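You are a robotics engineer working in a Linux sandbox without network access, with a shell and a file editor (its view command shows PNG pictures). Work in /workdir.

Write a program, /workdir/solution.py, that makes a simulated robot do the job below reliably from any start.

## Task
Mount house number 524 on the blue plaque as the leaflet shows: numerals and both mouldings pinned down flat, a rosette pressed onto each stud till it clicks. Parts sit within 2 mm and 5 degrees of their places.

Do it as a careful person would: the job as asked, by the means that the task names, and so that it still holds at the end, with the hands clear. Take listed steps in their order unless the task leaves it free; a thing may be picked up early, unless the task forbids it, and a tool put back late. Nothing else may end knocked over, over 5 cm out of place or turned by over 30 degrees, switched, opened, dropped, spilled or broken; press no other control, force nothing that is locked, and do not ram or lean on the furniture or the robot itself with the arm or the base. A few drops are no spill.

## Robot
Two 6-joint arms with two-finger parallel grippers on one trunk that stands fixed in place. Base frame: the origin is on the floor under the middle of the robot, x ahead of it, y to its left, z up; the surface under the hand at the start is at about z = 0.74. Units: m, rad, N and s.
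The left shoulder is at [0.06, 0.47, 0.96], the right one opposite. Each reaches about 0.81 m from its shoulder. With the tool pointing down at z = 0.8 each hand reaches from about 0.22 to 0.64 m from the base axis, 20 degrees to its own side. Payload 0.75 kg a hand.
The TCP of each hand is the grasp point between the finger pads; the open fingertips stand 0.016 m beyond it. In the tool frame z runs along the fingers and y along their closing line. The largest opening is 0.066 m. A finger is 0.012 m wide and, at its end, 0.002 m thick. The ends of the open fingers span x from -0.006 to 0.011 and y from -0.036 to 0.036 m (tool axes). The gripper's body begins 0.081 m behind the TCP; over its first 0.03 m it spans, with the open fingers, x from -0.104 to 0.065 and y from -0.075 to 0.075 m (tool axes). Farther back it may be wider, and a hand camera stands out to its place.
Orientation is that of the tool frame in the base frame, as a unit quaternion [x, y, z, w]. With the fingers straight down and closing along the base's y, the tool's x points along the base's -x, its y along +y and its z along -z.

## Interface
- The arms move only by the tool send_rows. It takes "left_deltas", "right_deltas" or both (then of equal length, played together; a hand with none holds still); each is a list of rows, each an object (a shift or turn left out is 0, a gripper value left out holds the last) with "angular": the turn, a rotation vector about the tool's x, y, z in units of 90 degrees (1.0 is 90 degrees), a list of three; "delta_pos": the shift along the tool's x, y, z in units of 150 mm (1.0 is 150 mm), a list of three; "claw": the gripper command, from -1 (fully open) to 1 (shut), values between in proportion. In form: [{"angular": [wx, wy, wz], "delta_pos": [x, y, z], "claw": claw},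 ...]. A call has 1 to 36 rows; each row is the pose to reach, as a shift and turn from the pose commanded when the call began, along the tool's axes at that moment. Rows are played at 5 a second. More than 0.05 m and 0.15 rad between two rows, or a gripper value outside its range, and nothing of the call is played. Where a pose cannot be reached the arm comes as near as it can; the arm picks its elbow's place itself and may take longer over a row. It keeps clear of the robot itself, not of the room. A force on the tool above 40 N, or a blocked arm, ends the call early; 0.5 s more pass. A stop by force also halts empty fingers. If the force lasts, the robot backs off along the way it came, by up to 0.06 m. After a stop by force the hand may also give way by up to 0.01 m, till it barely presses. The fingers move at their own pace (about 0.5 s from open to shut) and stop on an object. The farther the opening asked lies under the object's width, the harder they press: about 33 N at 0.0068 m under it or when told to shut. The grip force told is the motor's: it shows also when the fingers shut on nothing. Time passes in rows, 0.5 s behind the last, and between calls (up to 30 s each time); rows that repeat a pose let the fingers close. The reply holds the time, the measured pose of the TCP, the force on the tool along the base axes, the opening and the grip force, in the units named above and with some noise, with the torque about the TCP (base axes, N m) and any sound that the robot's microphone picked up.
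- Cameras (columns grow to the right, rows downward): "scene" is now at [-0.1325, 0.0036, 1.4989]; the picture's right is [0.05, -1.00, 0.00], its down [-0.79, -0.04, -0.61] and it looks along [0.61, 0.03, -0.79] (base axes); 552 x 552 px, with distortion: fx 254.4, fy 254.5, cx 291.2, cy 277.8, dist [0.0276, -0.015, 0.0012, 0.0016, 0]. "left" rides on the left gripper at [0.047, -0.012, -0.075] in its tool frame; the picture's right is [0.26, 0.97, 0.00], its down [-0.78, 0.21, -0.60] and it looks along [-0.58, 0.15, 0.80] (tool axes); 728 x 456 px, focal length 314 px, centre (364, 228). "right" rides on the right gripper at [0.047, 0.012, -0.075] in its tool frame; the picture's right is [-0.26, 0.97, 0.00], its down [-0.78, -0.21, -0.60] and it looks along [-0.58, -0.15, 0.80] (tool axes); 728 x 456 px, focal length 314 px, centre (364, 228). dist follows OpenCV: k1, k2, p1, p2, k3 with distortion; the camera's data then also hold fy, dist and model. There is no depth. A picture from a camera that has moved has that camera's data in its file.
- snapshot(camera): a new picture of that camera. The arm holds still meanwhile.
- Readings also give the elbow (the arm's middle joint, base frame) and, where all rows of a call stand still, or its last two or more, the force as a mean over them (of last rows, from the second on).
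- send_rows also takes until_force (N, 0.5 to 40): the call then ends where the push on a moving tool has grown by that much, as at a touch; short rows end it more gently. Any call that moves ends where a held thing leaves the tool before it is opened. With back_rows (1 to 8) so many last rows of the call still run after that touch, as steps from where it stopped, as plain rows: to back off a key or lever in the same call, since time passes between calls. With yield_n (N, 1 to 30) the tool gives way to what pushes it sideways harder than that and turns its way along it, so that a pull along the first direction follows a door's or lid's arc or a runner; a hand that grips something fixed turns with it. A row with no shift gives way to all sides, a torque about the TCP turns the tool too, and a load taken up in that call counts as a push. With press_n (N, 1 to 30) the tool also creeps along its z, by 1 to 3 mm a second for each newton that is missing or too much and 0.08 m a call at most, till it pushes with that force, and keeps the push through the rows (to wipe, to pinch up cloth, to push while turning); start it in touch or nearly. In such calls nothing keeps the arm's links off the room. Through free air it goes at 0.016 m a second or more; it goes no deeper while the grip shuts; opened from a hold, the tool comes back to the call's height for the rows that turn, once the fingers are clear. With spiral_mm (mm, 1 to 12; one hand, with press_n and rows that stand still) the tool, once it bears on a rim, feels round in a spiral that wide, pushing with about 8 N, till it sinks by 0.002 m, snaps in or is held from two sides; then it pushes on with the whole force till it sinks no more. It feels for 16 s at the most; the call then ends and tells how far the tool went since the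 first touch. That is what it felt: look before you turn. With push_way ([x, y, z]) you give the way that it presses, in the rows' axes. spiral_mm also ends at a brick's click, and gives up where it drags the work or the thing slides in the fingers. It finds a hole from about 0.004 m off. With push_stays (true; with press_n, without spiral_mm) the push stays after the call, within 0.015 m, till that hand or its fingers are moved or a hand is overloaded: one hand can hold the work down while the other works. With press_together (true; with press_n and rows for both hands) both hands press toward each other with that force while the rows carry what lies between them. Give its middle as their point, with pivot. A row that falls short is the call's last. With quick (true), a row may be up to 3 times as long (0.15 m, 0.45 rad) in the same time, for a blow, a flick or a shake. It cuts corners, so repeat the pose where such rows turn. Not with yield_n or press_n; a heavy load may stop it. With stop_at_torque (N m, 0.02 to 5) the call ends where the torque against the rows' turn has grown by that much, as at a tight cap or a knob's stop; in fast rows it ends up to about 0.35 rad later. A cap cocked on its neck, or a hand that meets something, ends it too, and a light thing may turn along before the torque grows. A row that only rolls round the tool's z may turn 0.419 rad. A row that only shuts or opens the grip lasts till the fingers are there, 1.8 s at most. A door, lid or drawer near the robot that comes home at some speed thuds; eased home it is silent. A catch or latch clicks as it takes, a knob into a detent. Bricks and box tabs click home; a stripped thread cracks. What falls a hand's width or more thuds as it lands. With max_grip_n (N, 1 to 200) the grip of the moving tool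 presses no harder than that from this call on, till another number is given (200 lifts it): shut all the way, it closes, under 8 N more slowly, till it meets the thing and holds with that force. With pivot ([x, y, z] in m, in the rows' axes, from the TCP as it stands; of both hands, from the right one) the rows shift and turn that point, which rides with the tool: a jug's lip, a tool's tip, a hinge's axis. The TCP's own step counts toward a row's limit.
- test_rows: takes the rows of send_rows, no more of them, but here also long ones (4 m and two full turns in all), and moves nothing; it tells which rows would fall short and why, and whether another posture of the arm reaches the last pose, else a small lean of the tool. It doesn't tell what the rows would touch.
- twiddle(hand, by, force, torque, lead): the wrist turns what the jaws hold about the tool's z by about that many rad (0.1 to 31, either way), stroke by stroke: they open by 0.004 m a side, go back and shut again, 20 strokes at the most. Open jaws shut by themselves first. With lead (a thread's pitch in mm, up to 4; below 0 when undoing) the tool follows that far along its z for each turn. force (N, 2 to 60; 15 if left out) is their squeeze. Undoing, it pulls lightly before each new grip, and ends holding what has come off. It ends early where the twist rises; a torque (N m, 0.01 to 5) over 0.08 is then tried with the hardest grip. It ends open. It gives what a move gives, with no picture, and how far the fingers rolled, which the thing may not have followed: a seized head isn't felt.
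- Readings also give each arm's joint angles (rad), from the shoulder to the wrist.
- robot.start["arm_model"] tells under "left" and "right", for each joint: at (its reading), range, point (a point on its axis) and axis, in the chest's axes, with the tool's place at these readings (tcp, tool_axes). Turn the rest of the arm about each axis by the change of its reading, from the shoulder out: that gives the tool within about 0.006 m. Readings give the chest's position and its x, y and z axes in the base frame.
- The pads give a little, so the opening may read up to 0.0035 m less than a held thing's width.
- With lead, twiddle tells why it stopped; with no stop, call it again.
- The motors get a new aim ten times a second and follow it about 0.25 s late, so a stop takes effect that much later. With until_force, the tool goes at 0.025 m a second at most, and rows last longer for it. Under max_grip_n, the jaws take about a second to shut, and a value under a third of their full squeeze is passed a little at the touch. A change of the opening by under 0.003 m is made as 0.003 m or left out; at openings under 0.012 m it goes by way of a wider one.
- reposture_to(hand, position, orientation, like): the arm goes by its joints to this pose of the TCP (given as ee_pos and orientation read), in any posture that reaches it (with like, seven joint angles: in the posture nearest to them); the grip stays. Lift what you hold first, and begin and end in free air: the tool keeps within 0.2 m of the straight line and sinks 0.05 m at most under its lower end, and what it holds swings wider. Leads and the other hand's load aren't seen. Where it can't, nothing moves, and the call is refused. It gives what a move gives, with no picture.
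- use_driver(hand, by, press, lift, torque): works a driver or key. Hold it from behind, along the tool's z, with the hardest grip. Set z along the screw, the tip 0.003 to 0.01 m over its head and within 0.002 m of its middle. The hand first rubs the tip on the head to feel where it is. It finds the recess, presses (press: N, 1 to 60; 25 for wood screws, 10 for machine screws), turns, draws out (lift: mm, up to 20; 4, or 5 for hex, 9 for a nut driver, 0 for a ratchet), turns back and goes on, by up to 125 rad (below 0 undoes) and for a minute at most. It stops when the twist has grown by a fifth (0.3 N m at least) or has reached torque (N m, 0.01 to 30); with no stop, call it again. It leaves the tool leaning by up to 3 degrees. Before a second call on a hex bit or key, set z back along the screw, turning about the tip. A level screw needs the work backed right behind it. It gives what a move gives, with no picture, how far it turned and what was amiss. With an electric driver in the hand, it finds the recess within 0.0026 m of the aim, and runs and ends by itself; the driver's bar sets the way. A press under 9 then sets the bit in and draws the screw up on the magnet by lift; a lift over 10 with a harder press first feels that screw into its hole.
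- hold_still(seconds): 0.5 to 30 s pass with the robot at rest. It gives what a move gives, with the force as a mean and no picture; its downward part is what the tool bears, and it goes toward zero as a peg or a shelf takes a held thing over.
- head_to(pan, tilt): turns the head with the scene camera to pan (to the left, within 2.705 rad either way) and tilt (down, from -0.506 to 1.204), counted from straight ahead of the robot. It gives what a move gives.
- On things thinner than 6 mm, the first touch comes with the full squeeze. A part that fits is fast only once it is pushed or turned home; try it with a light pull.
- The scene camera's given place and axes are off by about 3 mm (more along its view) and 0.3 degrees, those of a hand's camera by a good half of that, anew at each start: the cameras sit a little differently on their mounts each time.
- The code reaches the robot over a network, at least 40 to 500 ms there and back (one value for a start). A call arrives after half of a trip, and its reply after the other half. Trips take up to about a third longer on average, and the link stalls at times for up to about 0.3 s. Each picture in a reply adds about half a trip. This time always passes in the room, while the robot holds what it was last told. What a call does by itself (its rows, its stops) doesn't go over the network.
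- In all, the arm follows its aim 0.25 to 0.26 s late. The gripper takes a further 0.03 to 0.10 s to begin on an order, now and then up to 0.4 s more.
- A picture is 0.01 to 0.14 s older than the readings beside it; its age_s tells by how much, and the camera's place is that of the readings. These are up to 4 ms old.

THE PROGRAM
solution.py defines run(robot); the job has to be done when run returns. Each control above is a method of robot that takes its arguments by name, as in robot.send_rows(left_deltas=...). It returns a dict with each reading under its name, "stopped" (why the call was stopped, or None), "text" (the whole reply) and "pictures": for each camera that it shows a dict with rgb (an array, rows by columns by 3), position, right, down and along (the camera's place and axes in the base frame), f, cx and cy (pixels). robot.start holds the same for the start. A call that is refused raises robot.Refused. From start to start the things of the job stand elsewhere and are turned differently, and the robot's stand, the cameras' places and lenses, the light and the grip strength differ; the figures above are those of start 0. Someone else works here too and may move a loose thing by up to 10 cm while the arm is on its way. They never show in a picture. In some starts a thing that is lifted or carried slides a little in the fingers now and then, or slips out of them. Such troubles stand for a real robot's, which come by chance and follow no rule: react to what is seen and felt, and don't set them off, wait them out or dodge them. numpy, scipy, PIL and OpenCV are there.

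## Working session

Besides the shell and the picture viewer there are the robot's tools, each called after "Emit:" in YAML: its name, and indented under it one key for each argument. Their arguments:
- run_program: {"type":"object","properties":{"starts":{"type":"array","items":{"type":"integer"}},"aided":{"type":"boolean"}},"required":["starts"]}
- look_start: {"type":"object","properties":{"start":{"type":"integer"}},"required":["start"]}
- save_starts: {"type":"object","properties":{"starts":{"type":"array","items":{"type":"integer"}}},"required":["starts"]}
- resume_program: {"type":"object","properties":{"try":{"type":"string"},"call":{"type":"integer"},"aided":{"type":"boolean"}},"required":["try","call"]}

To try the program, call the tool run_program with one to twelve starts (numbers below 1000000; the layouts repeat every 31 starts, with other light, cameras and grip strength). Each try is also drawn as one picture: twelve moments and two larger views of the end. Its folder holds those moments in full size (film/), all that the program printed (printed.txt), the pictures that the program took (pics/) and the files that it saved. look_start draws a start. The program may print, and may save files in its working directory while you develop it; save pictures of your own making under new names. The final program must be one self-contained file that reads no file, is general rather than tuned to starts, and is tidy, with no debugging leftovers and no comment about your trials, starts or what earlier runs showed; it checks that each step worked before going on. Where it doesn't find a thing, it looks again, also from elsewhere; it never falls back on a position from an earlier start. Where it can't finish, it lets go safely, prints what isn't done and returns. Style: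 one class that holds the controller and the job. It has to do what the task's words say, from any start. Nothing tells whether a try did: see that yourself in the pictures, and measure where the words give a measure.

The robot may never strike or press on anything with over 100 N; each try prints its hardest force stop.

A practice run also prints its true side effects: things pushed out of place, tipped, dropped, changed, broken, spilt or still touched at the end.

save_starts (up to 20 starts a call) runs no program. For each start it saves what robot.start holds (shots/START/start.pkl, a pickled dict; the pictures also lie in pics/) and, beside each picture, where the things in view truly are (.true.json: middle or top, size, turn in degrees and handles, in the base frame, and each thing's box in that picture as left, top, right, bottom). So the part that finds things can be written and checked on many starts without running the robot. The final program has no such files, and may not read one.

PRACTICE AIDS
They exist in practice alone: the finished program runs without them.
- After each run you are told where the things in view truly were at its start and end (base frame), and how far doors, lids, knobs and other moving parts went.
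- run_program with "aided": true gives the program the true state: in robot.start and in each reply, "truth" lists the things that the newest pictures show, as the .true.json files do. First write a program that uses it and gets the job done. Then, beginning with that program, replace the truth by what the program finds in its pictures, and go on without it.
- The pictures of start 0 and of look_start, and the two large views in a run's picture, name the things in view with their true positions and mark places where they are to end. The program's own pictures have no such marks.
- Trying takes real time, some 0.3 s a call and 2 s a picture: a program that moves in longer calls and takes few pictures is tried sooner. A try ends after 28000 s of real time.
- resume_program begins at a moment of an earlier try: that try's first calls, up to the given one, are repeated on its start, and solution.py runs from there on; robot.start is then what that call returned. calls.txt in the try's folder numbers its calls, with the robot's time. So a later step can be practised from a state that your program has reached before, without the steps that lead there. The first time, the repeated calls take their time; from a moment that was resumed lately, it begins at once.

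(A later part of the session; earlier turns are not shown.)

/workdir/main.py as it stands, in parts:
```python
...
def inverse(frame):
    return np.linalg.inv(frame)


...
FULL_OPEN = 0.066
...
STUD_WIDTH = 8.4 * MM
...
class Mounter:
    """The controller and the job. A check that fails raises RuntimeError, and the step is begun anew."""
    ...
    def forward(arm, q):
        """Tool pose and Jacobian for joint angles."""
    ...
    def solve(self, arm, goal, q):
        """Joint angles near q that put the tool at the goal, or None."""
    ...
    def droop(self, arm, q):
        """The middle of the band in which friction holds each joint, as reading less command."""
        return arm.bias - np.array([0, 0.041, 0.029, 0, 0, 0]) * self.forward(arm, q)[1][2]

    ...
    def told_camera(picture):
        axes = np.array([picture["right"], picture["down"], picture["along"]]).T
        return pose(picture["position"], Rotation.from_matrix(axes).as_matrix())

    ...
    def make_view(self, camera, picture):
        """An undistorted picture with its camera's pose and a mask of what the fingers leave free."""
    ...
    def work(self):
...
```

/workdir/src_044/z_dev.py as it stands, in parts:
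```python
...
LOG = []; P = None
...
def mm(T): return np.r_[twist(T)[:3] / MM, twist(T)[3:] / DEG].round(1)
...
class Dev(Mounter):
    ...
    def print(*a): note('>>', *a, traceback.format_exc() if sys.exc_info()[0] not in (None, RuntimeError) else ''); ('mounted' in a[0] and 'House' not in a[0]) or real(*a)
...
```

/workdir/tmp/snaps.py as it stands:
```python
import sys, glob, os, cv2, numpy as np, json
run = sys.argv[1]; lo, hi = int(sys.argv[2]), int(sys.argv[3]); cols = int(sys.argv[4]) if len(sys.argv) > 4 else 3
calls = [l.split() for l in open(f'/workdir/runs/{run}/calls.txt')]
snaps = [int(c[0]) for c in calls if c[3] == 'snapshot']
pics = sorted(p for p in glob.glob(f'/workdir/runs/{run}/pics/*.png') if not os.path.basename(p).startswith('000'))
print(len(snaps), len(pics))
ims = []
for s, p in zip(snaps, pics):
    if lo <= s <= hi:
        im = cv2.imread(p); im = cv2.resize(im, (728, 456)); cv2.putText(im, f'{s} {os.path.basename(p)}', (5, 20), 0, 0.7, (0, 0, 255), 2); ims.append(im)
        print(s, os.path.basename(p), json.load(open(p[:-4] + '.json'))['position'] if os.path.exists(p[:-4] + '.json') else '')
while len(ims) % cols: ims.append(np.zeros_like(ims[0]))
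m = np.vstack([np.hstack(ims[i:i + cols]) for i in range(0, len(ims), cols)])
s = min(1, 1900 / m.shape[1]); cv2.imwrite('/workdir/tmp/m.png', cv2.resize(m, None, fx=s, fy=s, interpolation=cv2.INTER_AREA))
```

View /workdir/tmp/m.png

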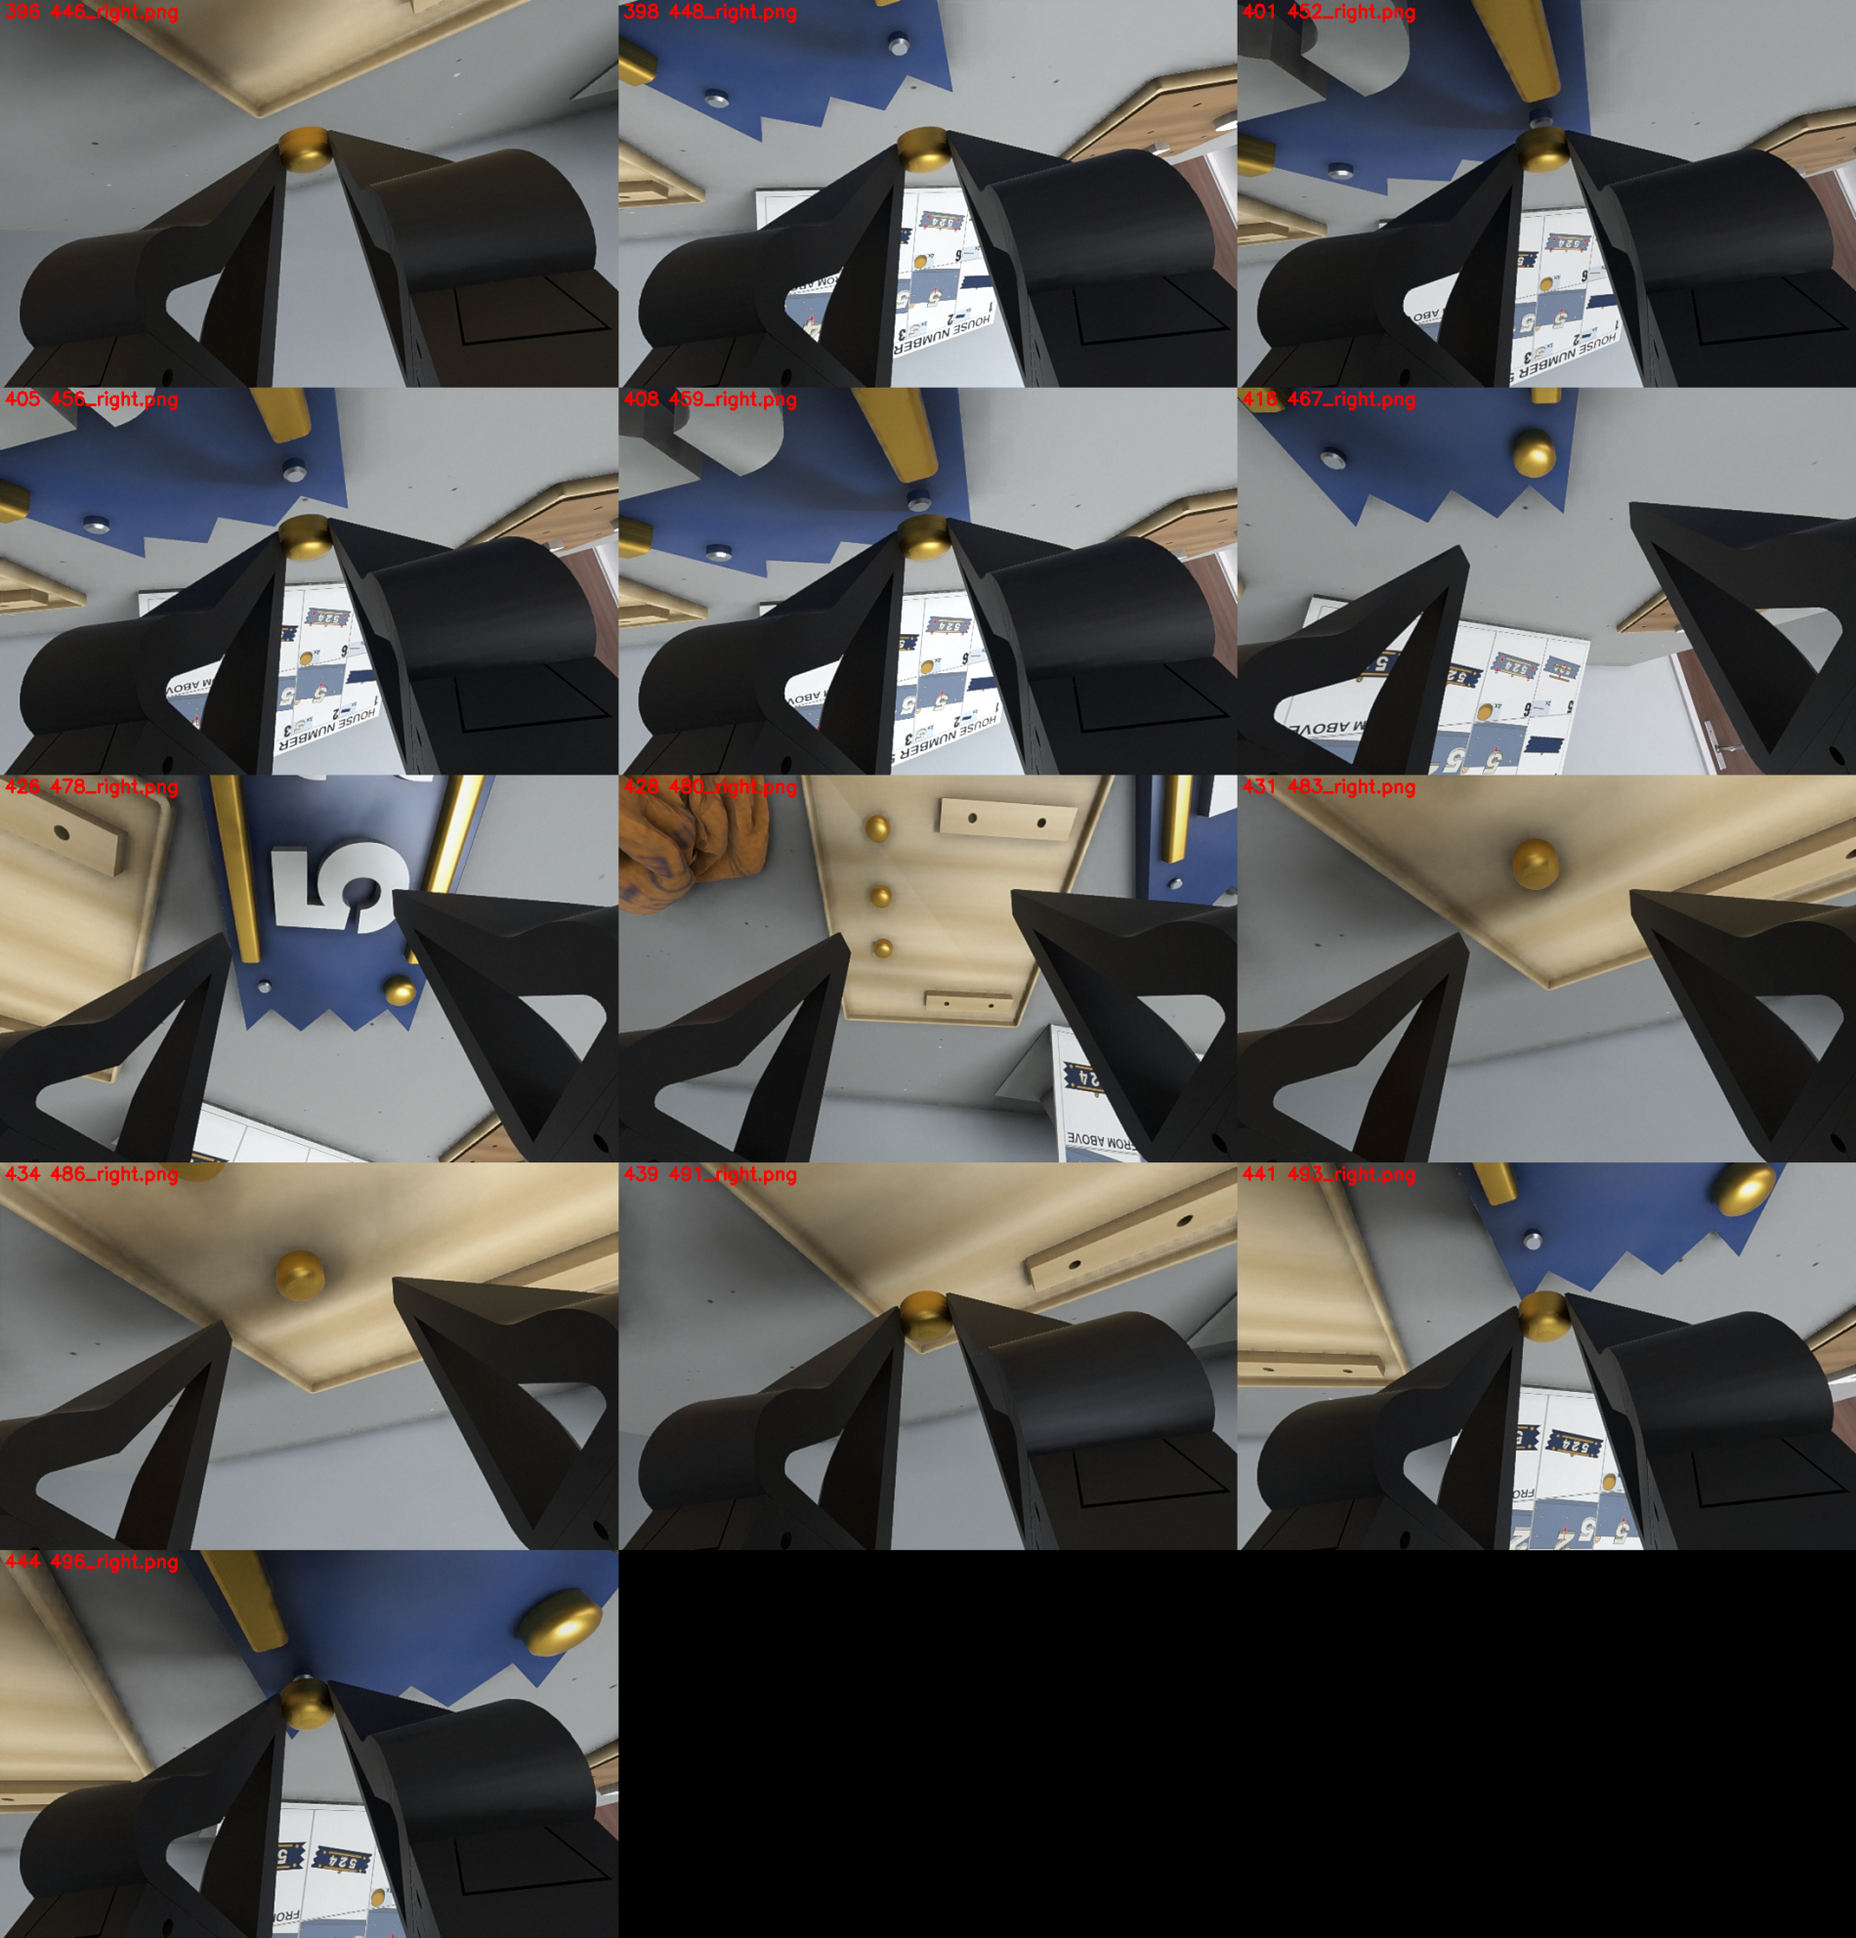

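```bash
cd /workdir && cat > solution.py <<'E'
import numpy as np
from scipy.spatial.transform import Rotation
def run(robot):
    r = robot.start
    show = lambda r: print(r['t'], r['right_ee_pos'], r['right_orientation'], r['right_contact_force'], r['right_joint angles'], [l for l in r.get('text', '').split('\n') if l.startswith(('heard', 'stopped'))], r.get('stopped'))
    show(r)
    robot.snapshot(camera='right')
    R = Rotation.from_quat(r['right_orientation']).as_matrix()
    for k in range(8):
        d = R.T @ np.array([0, 0, -0.004]) / 0.15
        r = robot.send_rows(right_deltas=[{'delta_pos': d.tolist()}] * 3)
        show(r)
        if r['stopped'] or 'snap' in r['text']: break
    robot.snapshot(camera='right')
E
```

```text
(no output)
```

Emit:
resume_program:
  try: "045_start88"
  call: 422

```text
start 88: the program ran to its end; ended at 830 s after 3 calls; force stops 0; side effects: hn rosette3 is still touched; picture: runs/047_start88/film.png
truly, at the start (base frame, m): blue house plaque middle [0.493, 0.089, 0.752], turned -161.0 degrees; numeral five middle [0.641, 0.354, 0.755], turned -66.0 degrees; numeral two middle [0.525, 0.342, 0.755], turned -66.0 degrees; numeral four middle [0.576, 0.497, 0.755], turned -66.0 degrees; gold moulding middle [0.619, -0.17, 0.755], turned 6.0 degrees; gold moulding middle [0.625, -0.224, 0.755], turned 6.0 degrees; gold rosette middle [0.546, -0.308, 0.75], turned 96.0 degrees; gold rosette middle [0.604, -0.302, 0.75], turned 96.0 degrees; gold rosette middle [0.661, -0.296, 0.75], turned 96.0 degrees; gold rosette middle [0.719, -0.29, 0.75], turned 96.0 degrees; trim tray middle [0.627, -0.239, 0.747], turned -84.0 degrees; numeral three middle [0.491, 0.418, 0.755], turned -66.0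 degrees; orange t-shirt middle [0.547, -0.49, 0.775], its own corners (two of the hem, then the upper outer ends) [[0.466, -0.485, 0.742], [0.542, -0.467, 0.741], [0.563, -0.588, 0.741], [0.486, -0.417, 0.743]], the middle of its top edge [0.639, -0.543, 0.742], 17% lying open; numeral tray middle [0.558, 0.403, 0.747], turned -66.0 degrees
truly, at the end (base frame, m): blue house plaque middle [0.408, -0.099, 0.752], turned -146.0 degrees; numeral five middle [0.46, -0.049, 0.76], turned -146.0 degrees; numeral two middle [0.402, -0.089, 0.76], turned -146.0 degrees; numeral four middle [0.344, -0.128, 0.76], turned -146.0 degrees; gold moulding middle [0.373, -0.047, 0.76], turned 34.0 degrees; gold moulding middle [0.43, -0.132, 0.76], turned 34.0 degrees; gold rosette middle [0.66, -0.296, 0.75], turned 96.0 degrees; gold rosette middle [0.492, 0.027, 0.765], turned 138.0 degrees; numeral three middle [0.491, 0.418, 0.755], turned -66.0 degrees; numeral tray middle [0.559, 0.403, 0.747], turned -66.0 degrees; trim tray middle [0.625, -0.239, 0.747], turned -84.0 degrees; numeral seven middle [0.609, 0.425, 0.755], turned -66.0 degrees; house number leaflet middle [0.861, 0.136, 0.873], turned -95.0 degrees
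827.5 [0.4899, 0.0229, 0.7891] [-0.41, 0.884, 0.089, 0.205] [0.7, 1.8, 27.3] [0.855, 1.004, 0.0, 0.913, -0.009, 0.775, -0.009] [] None
829.3 [0.4904, 0.0233, 0.7887] [-0.41, 0.884, 0.089, 0.207] [3.8, 3.7, 29.8] [0.855, 1.005, 0.0, 0.915, -0.01, 0.77, -0.009] ['heard: snap'] None
```

```bash
cd /workdir; python3 tmp/snaps.py 045_start88 127 182 4
```

```text
150 150
127 157_right.png [0.5536, -0.1668, 0.8846]
129 159_right.png [0.3118, -0.0748, 0.886]
132 163_right.png [0.3123, -0.0771, 0.8537]
137 168_right.png [0.3067, -0.0812, 0.8445]
139 171_right.png [0.3063, -0.0811, 0.8652]
142 174_right.png [0.3041, -0.0843, 0.8479]
147 180_right.png [0.3052, -0.0827, 0.8413]
149 182_right.png [0.3048, -0.0826, 0.8614]
152 185_right.png [0.3009, -0.0878, 0.8438]
157 191_right.png [0.3027, -0.0845, 0.8384]
159 193_right.png [0.3026, -0.0845, 0.8584]
162 196_right.png [0.3003, -0.0852, 0.8418]
167 202_right.png [0.3019, -0.0849, 0.8359]
169 204_right.png [0.3024, -0.085, 0.8558]
172 207_right.png [0.2975, -0.0893, 0.8404]
177 213_right.png [0.2993, -0.0871, 0.833]
179 215_right.png [0.2987, -0.0874, 0.8521]
182 218_right.png [0.2953, -0.0886, 0.836]
```

View /workdir/tmp/m.png

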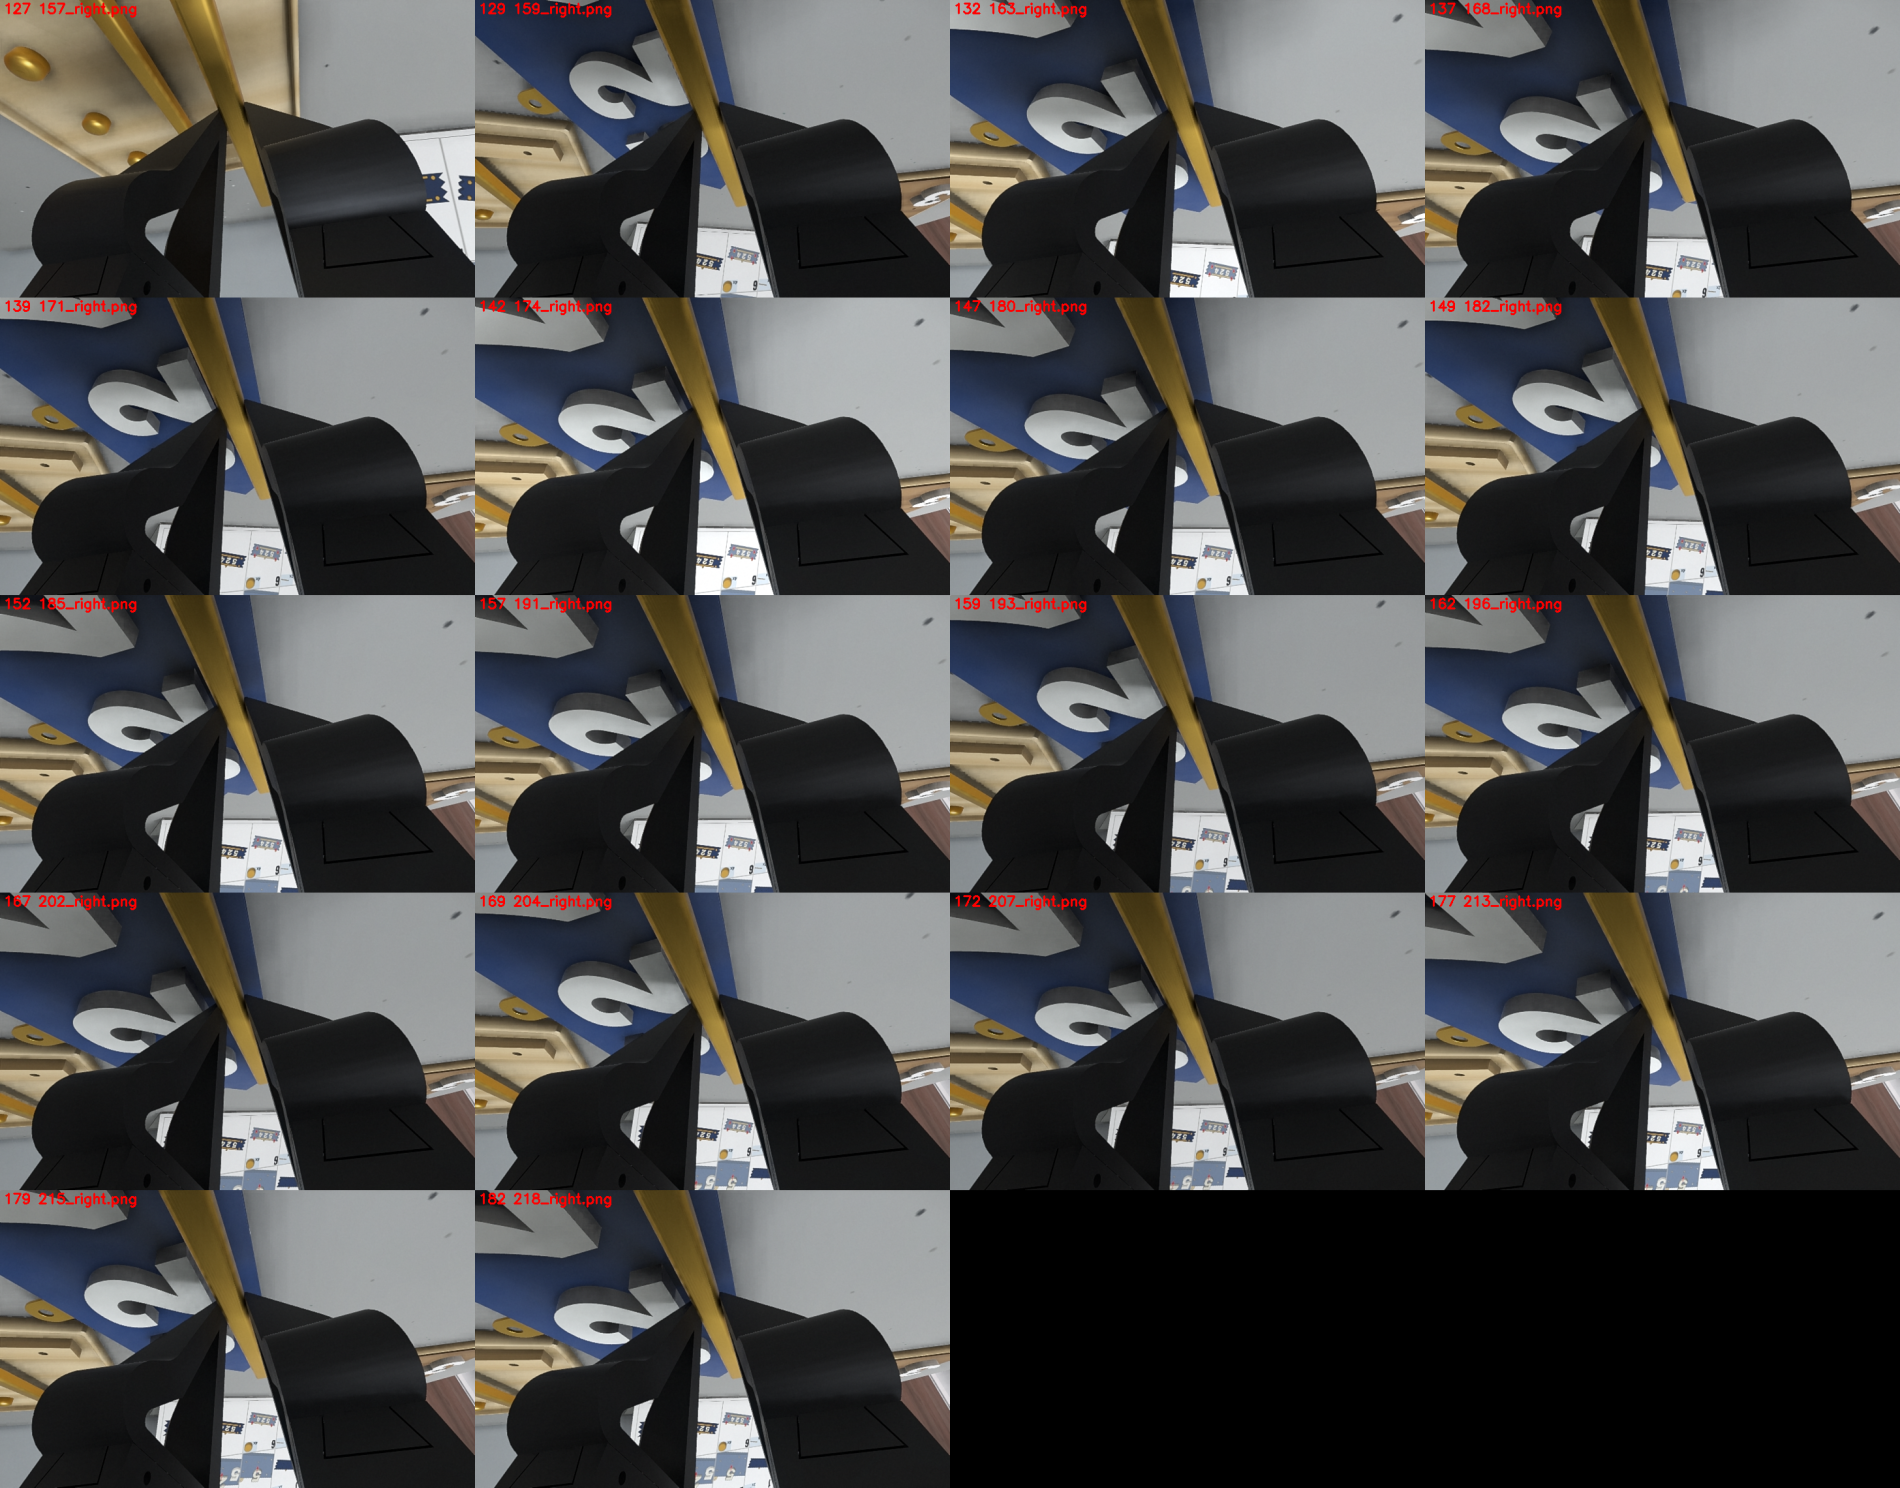

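```bash
cd /workdir && cat tmp/rp.py; sed -n 238,305p src/c_see.py; ls shots | tr '\n' ' '
```

```text
"""offline access to a run: log, pictures, views"""
import sys, glob, pickle, json, time, os
sys.path.insert(0,'/workdir')
from main import *
np.set_printoptions(suppress=True,linewidth=200,legacy='1.25')
def mm(T): return np.r_[twist(T)[:3] / MM, twist(T)[3:] / DEG].round(2)
class Run:
    def __init__(s,n,start="*"):
        s.dir=glob.glob(f'/workdir/runs/{n:03d}_start{start}')[0]; s.log=pickle.load(open(s.dir+'/log.pkl','rb'))
        s.files={}
        fs=sorted(glob.glob(s.dir+'/pics/*.png'),key=lambda f:int(os.path.basename(f).split('_')[0])); per={c:[f for f in fs if f.endswith(c+'.png')] for c in('left','right','scene')}
        for i,e in enumerate(s.log):
            for c in (e[2].get('pictures') or {}):
                s.files[i,c]=per[c].pop(0)
    def reply(s,i):
        r=dict(s.log[i][2])
        if r.get('pictures'): r['pictures']={c:dict(p,rgb=cv2.imread(s.files[i,c])[:,:,::-1].copy()) for c,p in r['pictures'].items()}
        return r
    def mounter(s,cls=Mounter):
        m=cls(SimpleNamespace(start=s.reply(0),Refused=KeyError))
        for a in m.arms.values(): m.calibrate_mount(a)
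        return m
    def restore(s,m,i):
        st=s.log[i][3]; m.state=st['state'].copy(); m.spread=st['spread'].copy(); m.trays=dict(st['trays'])
        for x,d in zip(m.steps,st['done']): x.done=d
        for h,a in m.arms.items():
            a.command=st['arms'][h]['command']; l=st['arms'][h]['load']
            a.load=l and SimpleNamespace(part=m.steps[st['step']].part,**l)
    def view(s,m,i,restore=True):
        j=i
        while 'left_ee_pos' not in s.log[j][2]: j-=1
        if restore: s.restore(m,i)
        m.now=s.log[j][2]; (c,p),=s.reply(i)['pictures'].items()
        return m.make_view(c,p)
    def snaps(s): return [i for i,e in enumerate(s.log) if e[0]=='snapshot']
def canvas(view,k=1): return cv2.resize(view.rgb.astype('u1'),None,fx=k,fy=k,interpolation=cv2.INTER_CUBIC)
def draw(m,view,seen,sh,im=None,col=(255,0,0),k=1):
    if im is None: im=canvas(view,k)
    P,u,n=m.silhouette(view,seen,sh)
    for a,b in zip(u,n):
        if np.abs(a).max()<2000:
            a=(a+.5)*k-.5; cv2.line(im,tuple((a*16).astype(int)),tuple(((a+b*3)*16).astype(int)),col,1,shift=4)
    return im
def dots(im,u,col=(0,255,0),k=1,r=2):
    for a in u:
        if np.abs(a).max()<2000: cv2.circle(im,tuple((((a+.5)*k-.5)*16).astype(int)),r*16,col,1,shift=4)
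    return im
def crop(view,u,h=40,k=5):
    """enlarged crop and a function that maps pixels into it"""
    u=np.round(u).astype(int); M=np.array([[k,0,-(u[0]-h)*k+(k-1)/2],[0,k,-(u[1]-h)*k+(k-1)/2]],float)
    return cv2.warpAffine(view.rgb.astype('u1'),M,(2*h*k,2*h*k),flags=cv2.INTER_CUBIC),lambda p:p@M[:,:2].T+M[:,2]
def save(ims,cols=2,f='/workdir/tmp/m.png',rot=False):
    ims=[np.ascontiguousarray(np.clip(i,0,255).astype('u1')[::-1,::-1] if rot else np.clip(i,0,255).astype('u1')) for i in ims]
    H=max(i.shape[0] for i in ims); W=max(i.shape[1] for i in ims)
    ims=[cv2.copyMakeBorder(i,0,H-i.shape[0],0,W-i.shape[1],0) for i in ims]
    while len(ims)%cols: ims.append(np.zeros_like(ims[0]))
    cv2.imwrite(f,np.vstack([np.hstack(ims[i:i+cols]) for i in range(0,len(ims),cols)])[:,:,::-1])
def scatter(x,y,c=None,title='',xl=None,yl=None,W=380,H=260,xt=None):
    im=np.full((H,W,3),255,'u1'); xl=xl or (x.min()-1e-9,x.max()+1e-9); yl=yl or (y.min()-1e-9,y.max()+1e-9)
    X=lambda v:int(30+(v-xl[0])/(xl[1]-xl[0])*(W-40)); Y=lambda v:int(H-18-(v-yl[0])/(yl[1]-yl[0])*(H-36))
    def ticks(l):
        s=10**np.floor(np.log10((l[1]-l[0])/4)); s*=[1,2,5,10][np.searchsorted([1.5,3.5,7.5],(l[1]-l[0])/5/s)]; return [(t,f'{t:g}') for t in np.round(np.arange(np.ceil(l[0]/s),l[1]/s+.01)*s,6)]
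    for t,s in xt or ticks(xl): cv2.line(im,(X(t),18),(X(t),H-18),(215,)*3); cv2.putText(im,s,(X(t)-8,H-5),0,.35,(0,0,0))
    for t,s in ticks(yl): cv2.line(im,(30,Y(t)),(W-10,Y(t)),(215,)*3); cv2.putText(im,s,(0,Y(t)+4),0,.35,(0,0,0))
    c=np.zeros(len(x)) if c is None else (c-np.min(c))/max(np.ptp(c),1e-9)
    for a,b,k in zip(x,y,c): cv2.circle(im,(X(a),Y(b)),2,(int(255*k),60,int(255*(1-k))),-1)
    cv2.putText(im,title,(40,12),0,.45,(0,0,0)); return im

    def reset_plaque(self, frame, shift, turn):
        self.state[20:] = frame[0, 3], frame[1, 3], heading(frame)
        self.spread[20:], self.spread[:, 20:] = 0, 0
        self.loosen_plaque(shift, turn)

    def loosen_plaque(self, shift, turn):
        self.spread[20:, 20:] += np.diag(np.array([shift, shift, turn]) ** 2)

    def expected_plaque(self, view, state):
        """The plaque's pose in the camera's frame for a state, and how it changes with the state."""
        def seen(terms):
            return inverse(self.true_tool(view.arm, view.q, terms) @ view.arm.mount) @ self.plaque(terms)

        middle, slopes = seen(state), np.zeros((6, len(state)))
        for i in np.r_[view.arm.slot, 20:23]:
            slopes[:, i] = twist(inverse(middle) @ seen(state + 1e-5 * np.eye(len(state))[i])) / 1e-5
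        return middle, slopes

    def uncovered(self, points):
        """Those of some points on the plaque that no mounted part covers."""
        pins = [carry(step.seat, pin)[:2] for step in self.steps if step.done for pin in step.part.pins]
        return points[[all(np.linalg.norm(point[:2] - pin) > 3 * MM for pin in pins) for point in points]]

    def find_rings(self, view, seen):
        """Pixels of all that looks like a brass ring on the plaque's face."""
        step = 0.4 * MM
        rgb, free, places = self.top_view(view, seen, (0.15, 0.1), step)
        radius = np.hypot(*np.mgrid[-16:17, -16:17]) * step
        ring = cv2.GaussianBlur(((radius < 4.7 * MM) - 1.1 * (radius < 2.5 * MM)).astype(np.float32), (0, 0), 1.3)
        score = np.pad(cv2.matchTemplate(rgb[..., 0], ring, cv2.TM_CCOEFF_NORMED), 16)
        peaks = (score == ndimage.maximum_filter(score, 15)) & (score > 0.7) & ndimage.minimum_filter(free, 21)
        found = []
        for row, col in np.argwhere(peaks):
            lines = score[row, col - 1:col + 2], score[row - 1:row + 2, col]
            shift = [(a - c) / min(2 * (a + c - 2 * b), -1e-9) for a, b, c in lines]
            found.append(places[row, col] + np.r_[shift, 0] * step)
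        return self.project(view, seen, np.array(found).reshape(-1, 3))

    def match_rings(self, view, holes, guess, spread):
        """Pairs the rings in a picture with the plaque's holes: the pose that this gives, and the pairs."""
        pixels, stiffness = self.find_rings(view, guess), np.linalg.inv(spread)
        best = (0.0, guess, (holes[:0], pixels[:0]))
        for first in np.ndindex(len(holes), len(pixels)):
            pairs, seen = [first], guess
            while True:
                rings, found = (list(side) for side in zip(*pairs))
                slopes = self.pixel_slopes(view, seen, holes)
                used = slopes[rings].reshape(-1, 6) / 0.5
                unsure = np.linalg.inv(used.T @ used + stiffness)
                for _ in range(3):
                    miss = (pixels[found] - self.project(view, seen, holes[rings])).ravel() / 0.5
                    seen = nudged(seen, unsure @ (used.T @ miss - stiffness @ twist(inverse(guess) @ seen)))
                moved = twist(inverse(guess) @ seen)
                score = 14 * len(pairs) - moved @ stiffness @ moved - miss @ miss
                if score > best[0]:
                    best = (score, seen, (holes[rings], pixels[found]))
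                off = pixels[None] - self.project(view, seen, holes)[:, None]
                gates = np.linalg.inv(slopes @ unsure @ slopes.transpose(0, 2, 1) + 0.8 ** 2 * np.eye(2))
                cost = np.einsum("rpi,rij,rpj->rp", off, gates, off)
                cost[rings], cost[:, found] = np.inf, np.inf
                if score < -16 or cost.min() > 12:
                    break
                pairs.append(np.unravel_index(cost.argmin(), cost.shape))
        return best[1:]

    def measure_plaque(self, view):
        """Fits the plaque, by its rings, rim, studs and mounted numerals, to a hand's picture; None if that is not sure."""
0 1 10 11 12 13 14 15 16 17 18 19 2 20 21 22 23 24 25 26 27 28 29 3 30 31 32 33 34 35 36 37 38 39 4 5 6 7 8 9 
```

Emit:
save_starts:
  starts: [84,88]

```text
shots/84: start.pkl, pics/000_scene.true.json, pics/000_right.true.json, pics/000_left.true.json
shots/88: start.pkl, pics/000_scene.true.json, pics/000_right.true.json, pics/000_left.true.json
```

```bash
cd /workdir && cat > tmp/replay.py <<'E'
"""replay a final-build run from its snapshots: python3 replay.py RUN_startS [last call] [slip calls...]; RSRC env = program text"""
import sys, glob, os, json, pickle
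run = sys.argv[1]; last = int(sys.argv[2]); slips = [int(x) for x in sys.argv[3:]]
D = f'/workdir/runs/{run}'
exec(open(os.environ.get('RSRC', D + '/solution.py')).read()); exec(open('/workdir/src/z_dev.py').read().split('def run(robot)')[0])
calls = [l.split() for l in open(D + '/calls.txt')]
snaps = [int(c[0]) for c in calls if c[3] == 'snapshot']
pics = sorted((p for p in glob.glob(D + '/pics/*.png') if not os.path.basename(p).startswith('000')), key=lambda f: int(os.path.basename(f).split('_')[0]))
def picture(p): return dict(json.load(open(p[:-4] + '.json')), rgb=cv2.imread(p)[:, :, ::-1].copy())
start = pickle.load(open(f'/workdir/shots/{run.split("start")[1]}/start.pkl', 'rb'))
class Stop(BaseException): pass
CUR = [0]; KEPT = {}
def note(*a): LOG.append(f'{CUR[0]:4d} ' + ' '.join(str(x) for x in a))
class Base(Mounter):
    def joints(m, arm):
        if not hasattr(arm, 'q'): arm.q = Mounter.joints(m, arm); arm.g = FULL_OPEN
        return arm.q.copy()
    def gap(m, arm): m.joints(arm); return arm.g
    def push(m, arm): return 0.0
    def get_in_step(m, arm): arm.in_step = True
    def send(m, arm, commands, opening=None):
        arm.parked = False
        if opening is not None:
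            arm.g = opening; f = sys._getframe(2)
            if opening == 0 and f.f_code.co_name == 'take_hold': arm.g = f.f_locals['width']
            if opening == 0 and f.f_code.co_name == 'drag': arm.g = STUD_WIDTH
    def follow(m, arm, path, opening=None, force=0, **k):
        m.send(arm, None, opening); arm.q = np.array(path[-1]); arm.command = arm.q - m.droop(arm, arm.q)
        if force > 10: m.snapped = True
    def look(m, camera):
        if not snaps or snaps[0] > last: raise Stop
        CUR[0] = snaps.pop(0); f = pics.pop(0); assert camera in f, (camera, f, CUR[0]); p = picture(f); arm = m.arms.get(camera)
        if arm:
            q = m.solve(arm, m.told_camera(p) @ inverse(arm.told_mount), arm.q); d = mm(inverse(m.forward(arm, arm.q)[0]) @ m.forward(arm, q)[0])
            if np.abs(d).max() > 12: note('   DEVIATES', d)
            arm.q = q
            if CUR[0] in slips: arm.g = 0.0
        v = m.make_view(camera, p)
        KEPT[CUR[0]] = dict(file=f, q=arm and arm.q, gap=arm and arm.g, state=m.state.copy(), spread=m.spread.copy(), done=[s.done for s in m.steps], cur=getattr(m, 'cur', None), load=arm and arm.load and {k: v for k, v in vars(arm.load).items() if k != 'part'}, trays=dict(m.trays))
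        return v
class Re(Dev, Base): pass
m = Re(SimpleNamespace(start=start, Refused=KeyError)); real = print
def print(*a): note('>>', *a)
try: m.work()
except Stop: pass
except Exception: note(traceback.format_exc())
open(D + '/notes.txt', 'w').write('\n'.join(LOG) + '\n'); pickle.dump(KEPT, open(D + '/kept.pkl', 'wb'))
E
time python3 tmp/replay.py 045_start88 200; grep -v "creep\|sink\|wiggle" runs/045_start88/notes.txt | sed -n '/lower moulding/,$p' | cut -c1-170; grep -c DEVIATES runs/045_start88/notes.txt
```

```text
Traceback (most recent call last):
  File "/workdir/tmp/replay.py", line 10, in <module>
    start = pickle.load(open(f'/workdir/shots/{run.split("start")[1]}/start.pkl', 'rb'))
                                               ^^^^^^^^^
AttributeError: 'function' object has no attribute 'split'

real	0m1.123s
user	0m0.820s
sys	0m0.182s
grep: runs/045_start88/notes.txt: No such file or directory
grep: runs/045_start88/notes.txt: No such file or directory
```

```bash
cd /workdir && sed -i 's/run.split("start")/D.split("start")/' tmp/replay.py; time python3 tmp/replay.py 045_start88 200; grep -v "creep\|sink\|wiggle" runs/045_start88/notes.txt | sed -n '/lower moulding/,$p' | cut -c1-170; grep -c DEVIATES runs/045_start88/notes.txt; tail -5 runs/045_start88/notes.txt
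```

```text
11
  File "/workdir/tmp/replay.py", line 32, in look
    CUR[0] = snaps.pop(0); f = pics.pop(0); assert camera in f, (camera, f, CUR[0]); p = picture(f); arm = m.arms.get(camera)
                                                   ^^^^^^^^^^^
AssertionError: ('scene', '/workdir/runs/045_start88/pics/067_left.png', 53)

real	0m11.974s
user	0m11.726s
sys	0m0.263s
```

```bash
cd /workdir && head -50 runs/045_start88/notes.txt | cut -c1-170; head -30 runs/046_start88/notes.txt | cut -c1-170
```

```text
   0 in step left False
   0 in step right False
   5 survey [495.7  98.6  19.2] {'left': array([560. , 397.4, 115. ]), 'right': array([ 630. , -237.6,   95. ])}
   7   plaque l rings 3 sup 0.72 n 196 d [-8.1 -0.1 -0.2 -0.6 -2.3  1.7] at [492.   96.   19.7]
   7   plaque l rings 7 sup 0.72 n 195 d [ 8.1  0.1 -0.2  0.6  2.3  1.7] at [ 492.    96.  -160.3]
   9   plaque l rings 8 sup 0.92 n 230 d [ 0.5 -0.1 -1.1 -0.1 -0.1  0.1] at [ 491.2  102.6 -159.6]
  11   plaque l rings 9 sup 0.94 n 323 d [-1.2  1.   1.9  0.2  0.1 -0.1] at [ 492.5  102.6 -159.7]
  13   plaque l rings 8 sup 0.75 n 159 d [-0.5  0.1 -0.3 -0.1  0.1  0.1] at [ 489.9  104.7 -159.8]
  13 ===== numeral 5 t 0.0
  15   spot sup 1.00 n 217 sides [52 55 64 66] [637.9 361.7 765.9  -0.1  -0.  -64.7]
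  15 grip left 2 placer left lean 8 tilt 0 strain 0.41 0.62
  18    DEVIATES [-10.8  -0.8  -3.2   0.5   0.2 179.8]
  18   refine pick sup 0.99 n 216 sides [53 53 64 64] [637.8 362.3 766.2  -0.1  -0.1 -64.6] d [-0.6  0.2  0.4  0.1 -0.   0. ]
  21    DEVIATES [  4.   -0.2  -0.2   0.5   0.1 179.9]
  21   refine pick sup 0.99 n 216 sides [53 54 64 64] [637.5 362.6 766.3  -0.   -0.1 -64.6] d [-0.3 -0.1  0.   0.1  0.   0. ]
  21     sink [-0.  0.  0.] [-0.  0.  0.]
  21   hold left err [-0. -0. -0.  0. -0.  0.]
  21   gap 0.046 F [-1.2, -0.2, -0.3]
  25    DEVIATES [  4.6   0.6   2.5  -0.3  -0.1 179.9]
  25   load None [ 0. -0.  0.  0.  0. -0.] gap 0.046
  25 in step left True
  27    DEVIATES [   4.9    1.8   -1.1    0.    -0.7 -179.8]
  27   load None [ 0. -0.  0.  0.  0. -0.] gap 0.046
  27   plaque l rings 1 sup 0.99 n 80 d [-0.1 -0.3  0.6  0.  -0.  -0.1] at [ 489.7  105.  -159.9]
  27     creep aim [ 0. -0. 15.] at [ 0. -0. 15. -0. -0.  0.] F 0.0
  30    DEVIATES [   5.2   -0.8   -1.6   -0.5    0.  -179.9]
  30 >> numeral 5: the part cannot be made out in the fingers; trying again
  30 recover
  34    DEVIATES [  -1.4    1.    45.8   -0.6   -0.4 -179.9]
  34 >> numeral 5: the part cannot be made out in the fingers; trying again
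  34 recover
  34 put down
  34     creep err [-0.  0. -0.] F 0.0
  34     creep err [-0.  0. -0.] F 0.0
  39    DEVIATES [  5.6   2.1   0.1  -0.2  -0.1 -85. ]
  39   plaque l rings 2 sup 0.97 n 168 d [-0.3  0.4  0.2  0.   0.1  0. ] at [ 489.9  104.8 -159.8]
  39   refine judge sup 0.99 n 216 sides [51 55 64 66] [ 555.7  128.8  770.4   -0.1    0.1 -160.1] d [-0.2  0.2  0.6 -0.1 -0.1 -0.3]
  39 in step left True
  41    DEVIATES [153.4  67.6 -89.9  -0.8   0.  -95.1]
  41   plaque l rings 0 sup 0.82 n 59 d [-0.9  0.5  0.3  0.   0.  -0. ] at [ 490.8  104.7 -159.9]
  41   refine judge sup 0.00 n 0 sides [0 0 0 0] [ 555.6  129.   769.8    0.     0.  -160. ] d [ 0. -0.  0. -0.  0.  0.]
  41 in step left True
  44    DEVIATES [-133.8  202.4   46.9   -0.4   -7.9    0.6]
  44   plaque l None
  47    DEVIATES [-337.1  133.2   74.     0.5   -8.4   20.3]
  47   plaque l None
  51    DEVIATES [ 215.6   61.4   81.3   -8.4   -4.4 -114.5]
  51   plaque l None
  51 in step left True
  53 Traceback (most recent call last):
   0 in step left False
   2 in step right False
   5 survey [495.7  98.6  19.2] {'left': array([560. , 397.4, 115. ]), 'right': array([ 630. , -237.6,   95. ])}
   7   plaque l rings 3 sup 0.71 n 192 d [-7.5  0.4 -0.3 -0.6 -2.3  1.7] at [492.4  96.6  19.7]
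   7   plaque l rings 7 sup 0.71 n 192 d [ 7.5 -0.4 -0.3  0.6  2.3  1.7] at [ 492.4   96.7 -160.3]
   9   plaque l rings 8 sup 0.89 n 228 d [ 1.  -0.  -1.2 -0.1 -0.2  0.1] at [ 490.7  102.4 -159.6]
  11   plaque l rings 9 sup 0.95 n 325 d [-2.2  0.6  1.7  0.2  0.1 -0.1] at [ 492.6  103.6 -159.8]
  13   plaque l rings 8 sup 0.75 n 155 d [ 0.  -0.4 -0.1 -0.1  0.   0.1] at [ 488.5  106.3 -159.9]
  13 ===== numeral 5 t 28.9
  15   spot sup 1.00 n 218 sides [53 55 64 66] [636.3 360.9 765.4  -0.4   0.  -64.9]
  15 grip left 13 placer left lean 8 tilt 0 strain 0.52 0.45
  18   refine pick sup 1.00 n 217 sides [53 54 64 65] [637.2 362.  766.1  -0.3  -0.1 -64.7] d [-0.6  1.3  0.7  0.2  0.   0.2]
  21   refine pick sup 0.98 n 214 sides [51 53 64 64] [637.1 362.  766.3  -0.2   0.  -64.8] d [-0.  -0.1  0.1  0.   0.1 -0.1]
  22     sink [-0.1 -0.5  0.4] [-0.1 -0.5  0.4]
  22   hold left err [ 0.2 -0.5 -0.4  0.2  0.2 -0.1]
  23   gap 0.0454 F [-13.5, 4.3, 4.3]
  25   load sup 0.80 [35 30 60 42] [-0.9 -0.2 -1.  -0.   0.   0.1] gap 0.0454
  27   load sup 0.72 [31 24 55 40] [-0.9 -0.3 -1.  -0.1  0.1  0.1] gap 0.0454
  27   plaque l rings 4 sup 0.81 n 63 d [-0.4  0.1  0.4  0.   0.  -0. ] at [ 489.   106.2 -160. ]
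  29     creep aim [ 0.  0. 15.] at [ 1.1 -1.7 11.6 -0.4 -0.2 -0. ] F 2.1
  30   load sup 0.95 [36 43 62 57] [-0.9 -0.2 -0.9 -0.1 -0.   0.2] gap 0.0454
  30   plaque l rings 2 sup 0.65 n 53 d [-0.1  0.1  0.1 -0.   0.   0. ] at [ 489.  106. -160.]
  31     creep aim [-0.  -0.   8.5] at [-0.7  0.1  9.1 -0.1  0.1 -0.2] F 1.7
  32     creep aim [-0. -0.  4.] at [-0.7  0.7  8.1  0.2  0.2 -0. ] F 8.2
  33     wiggle at [ 2.1 -1.9 -0.5 -0.8 -0.3 -0.1] F -3.8
  34     creep aim [-0. -0.  4.] at [ 1.2 -0.4  1.6 -0.4 -0.  -0.4] F -7.3
  35     creep aim [-0. -0. -2.] at [ 0.6  0.1 -0.4 -0.  -0.  -0.4] F 5.8
  36   load sup 0.99 [38 44 61 65] [-0.1 -0.2 -1.8 -0.7 -0.9 -0.5] gap 0.0454
  36   plaque l rings 3 sup 0.72 n 61 d [ 0.4 -1.  -0.1  0.   0.   0.1] at [ 488.2  106.8 -159.9]
  41   plaque l rings 3 sup 0.97 n 173 d [ 0.   0.  -0.  -0.   0.1  0. ] at [ 488.2  106.7 -159.9]
```

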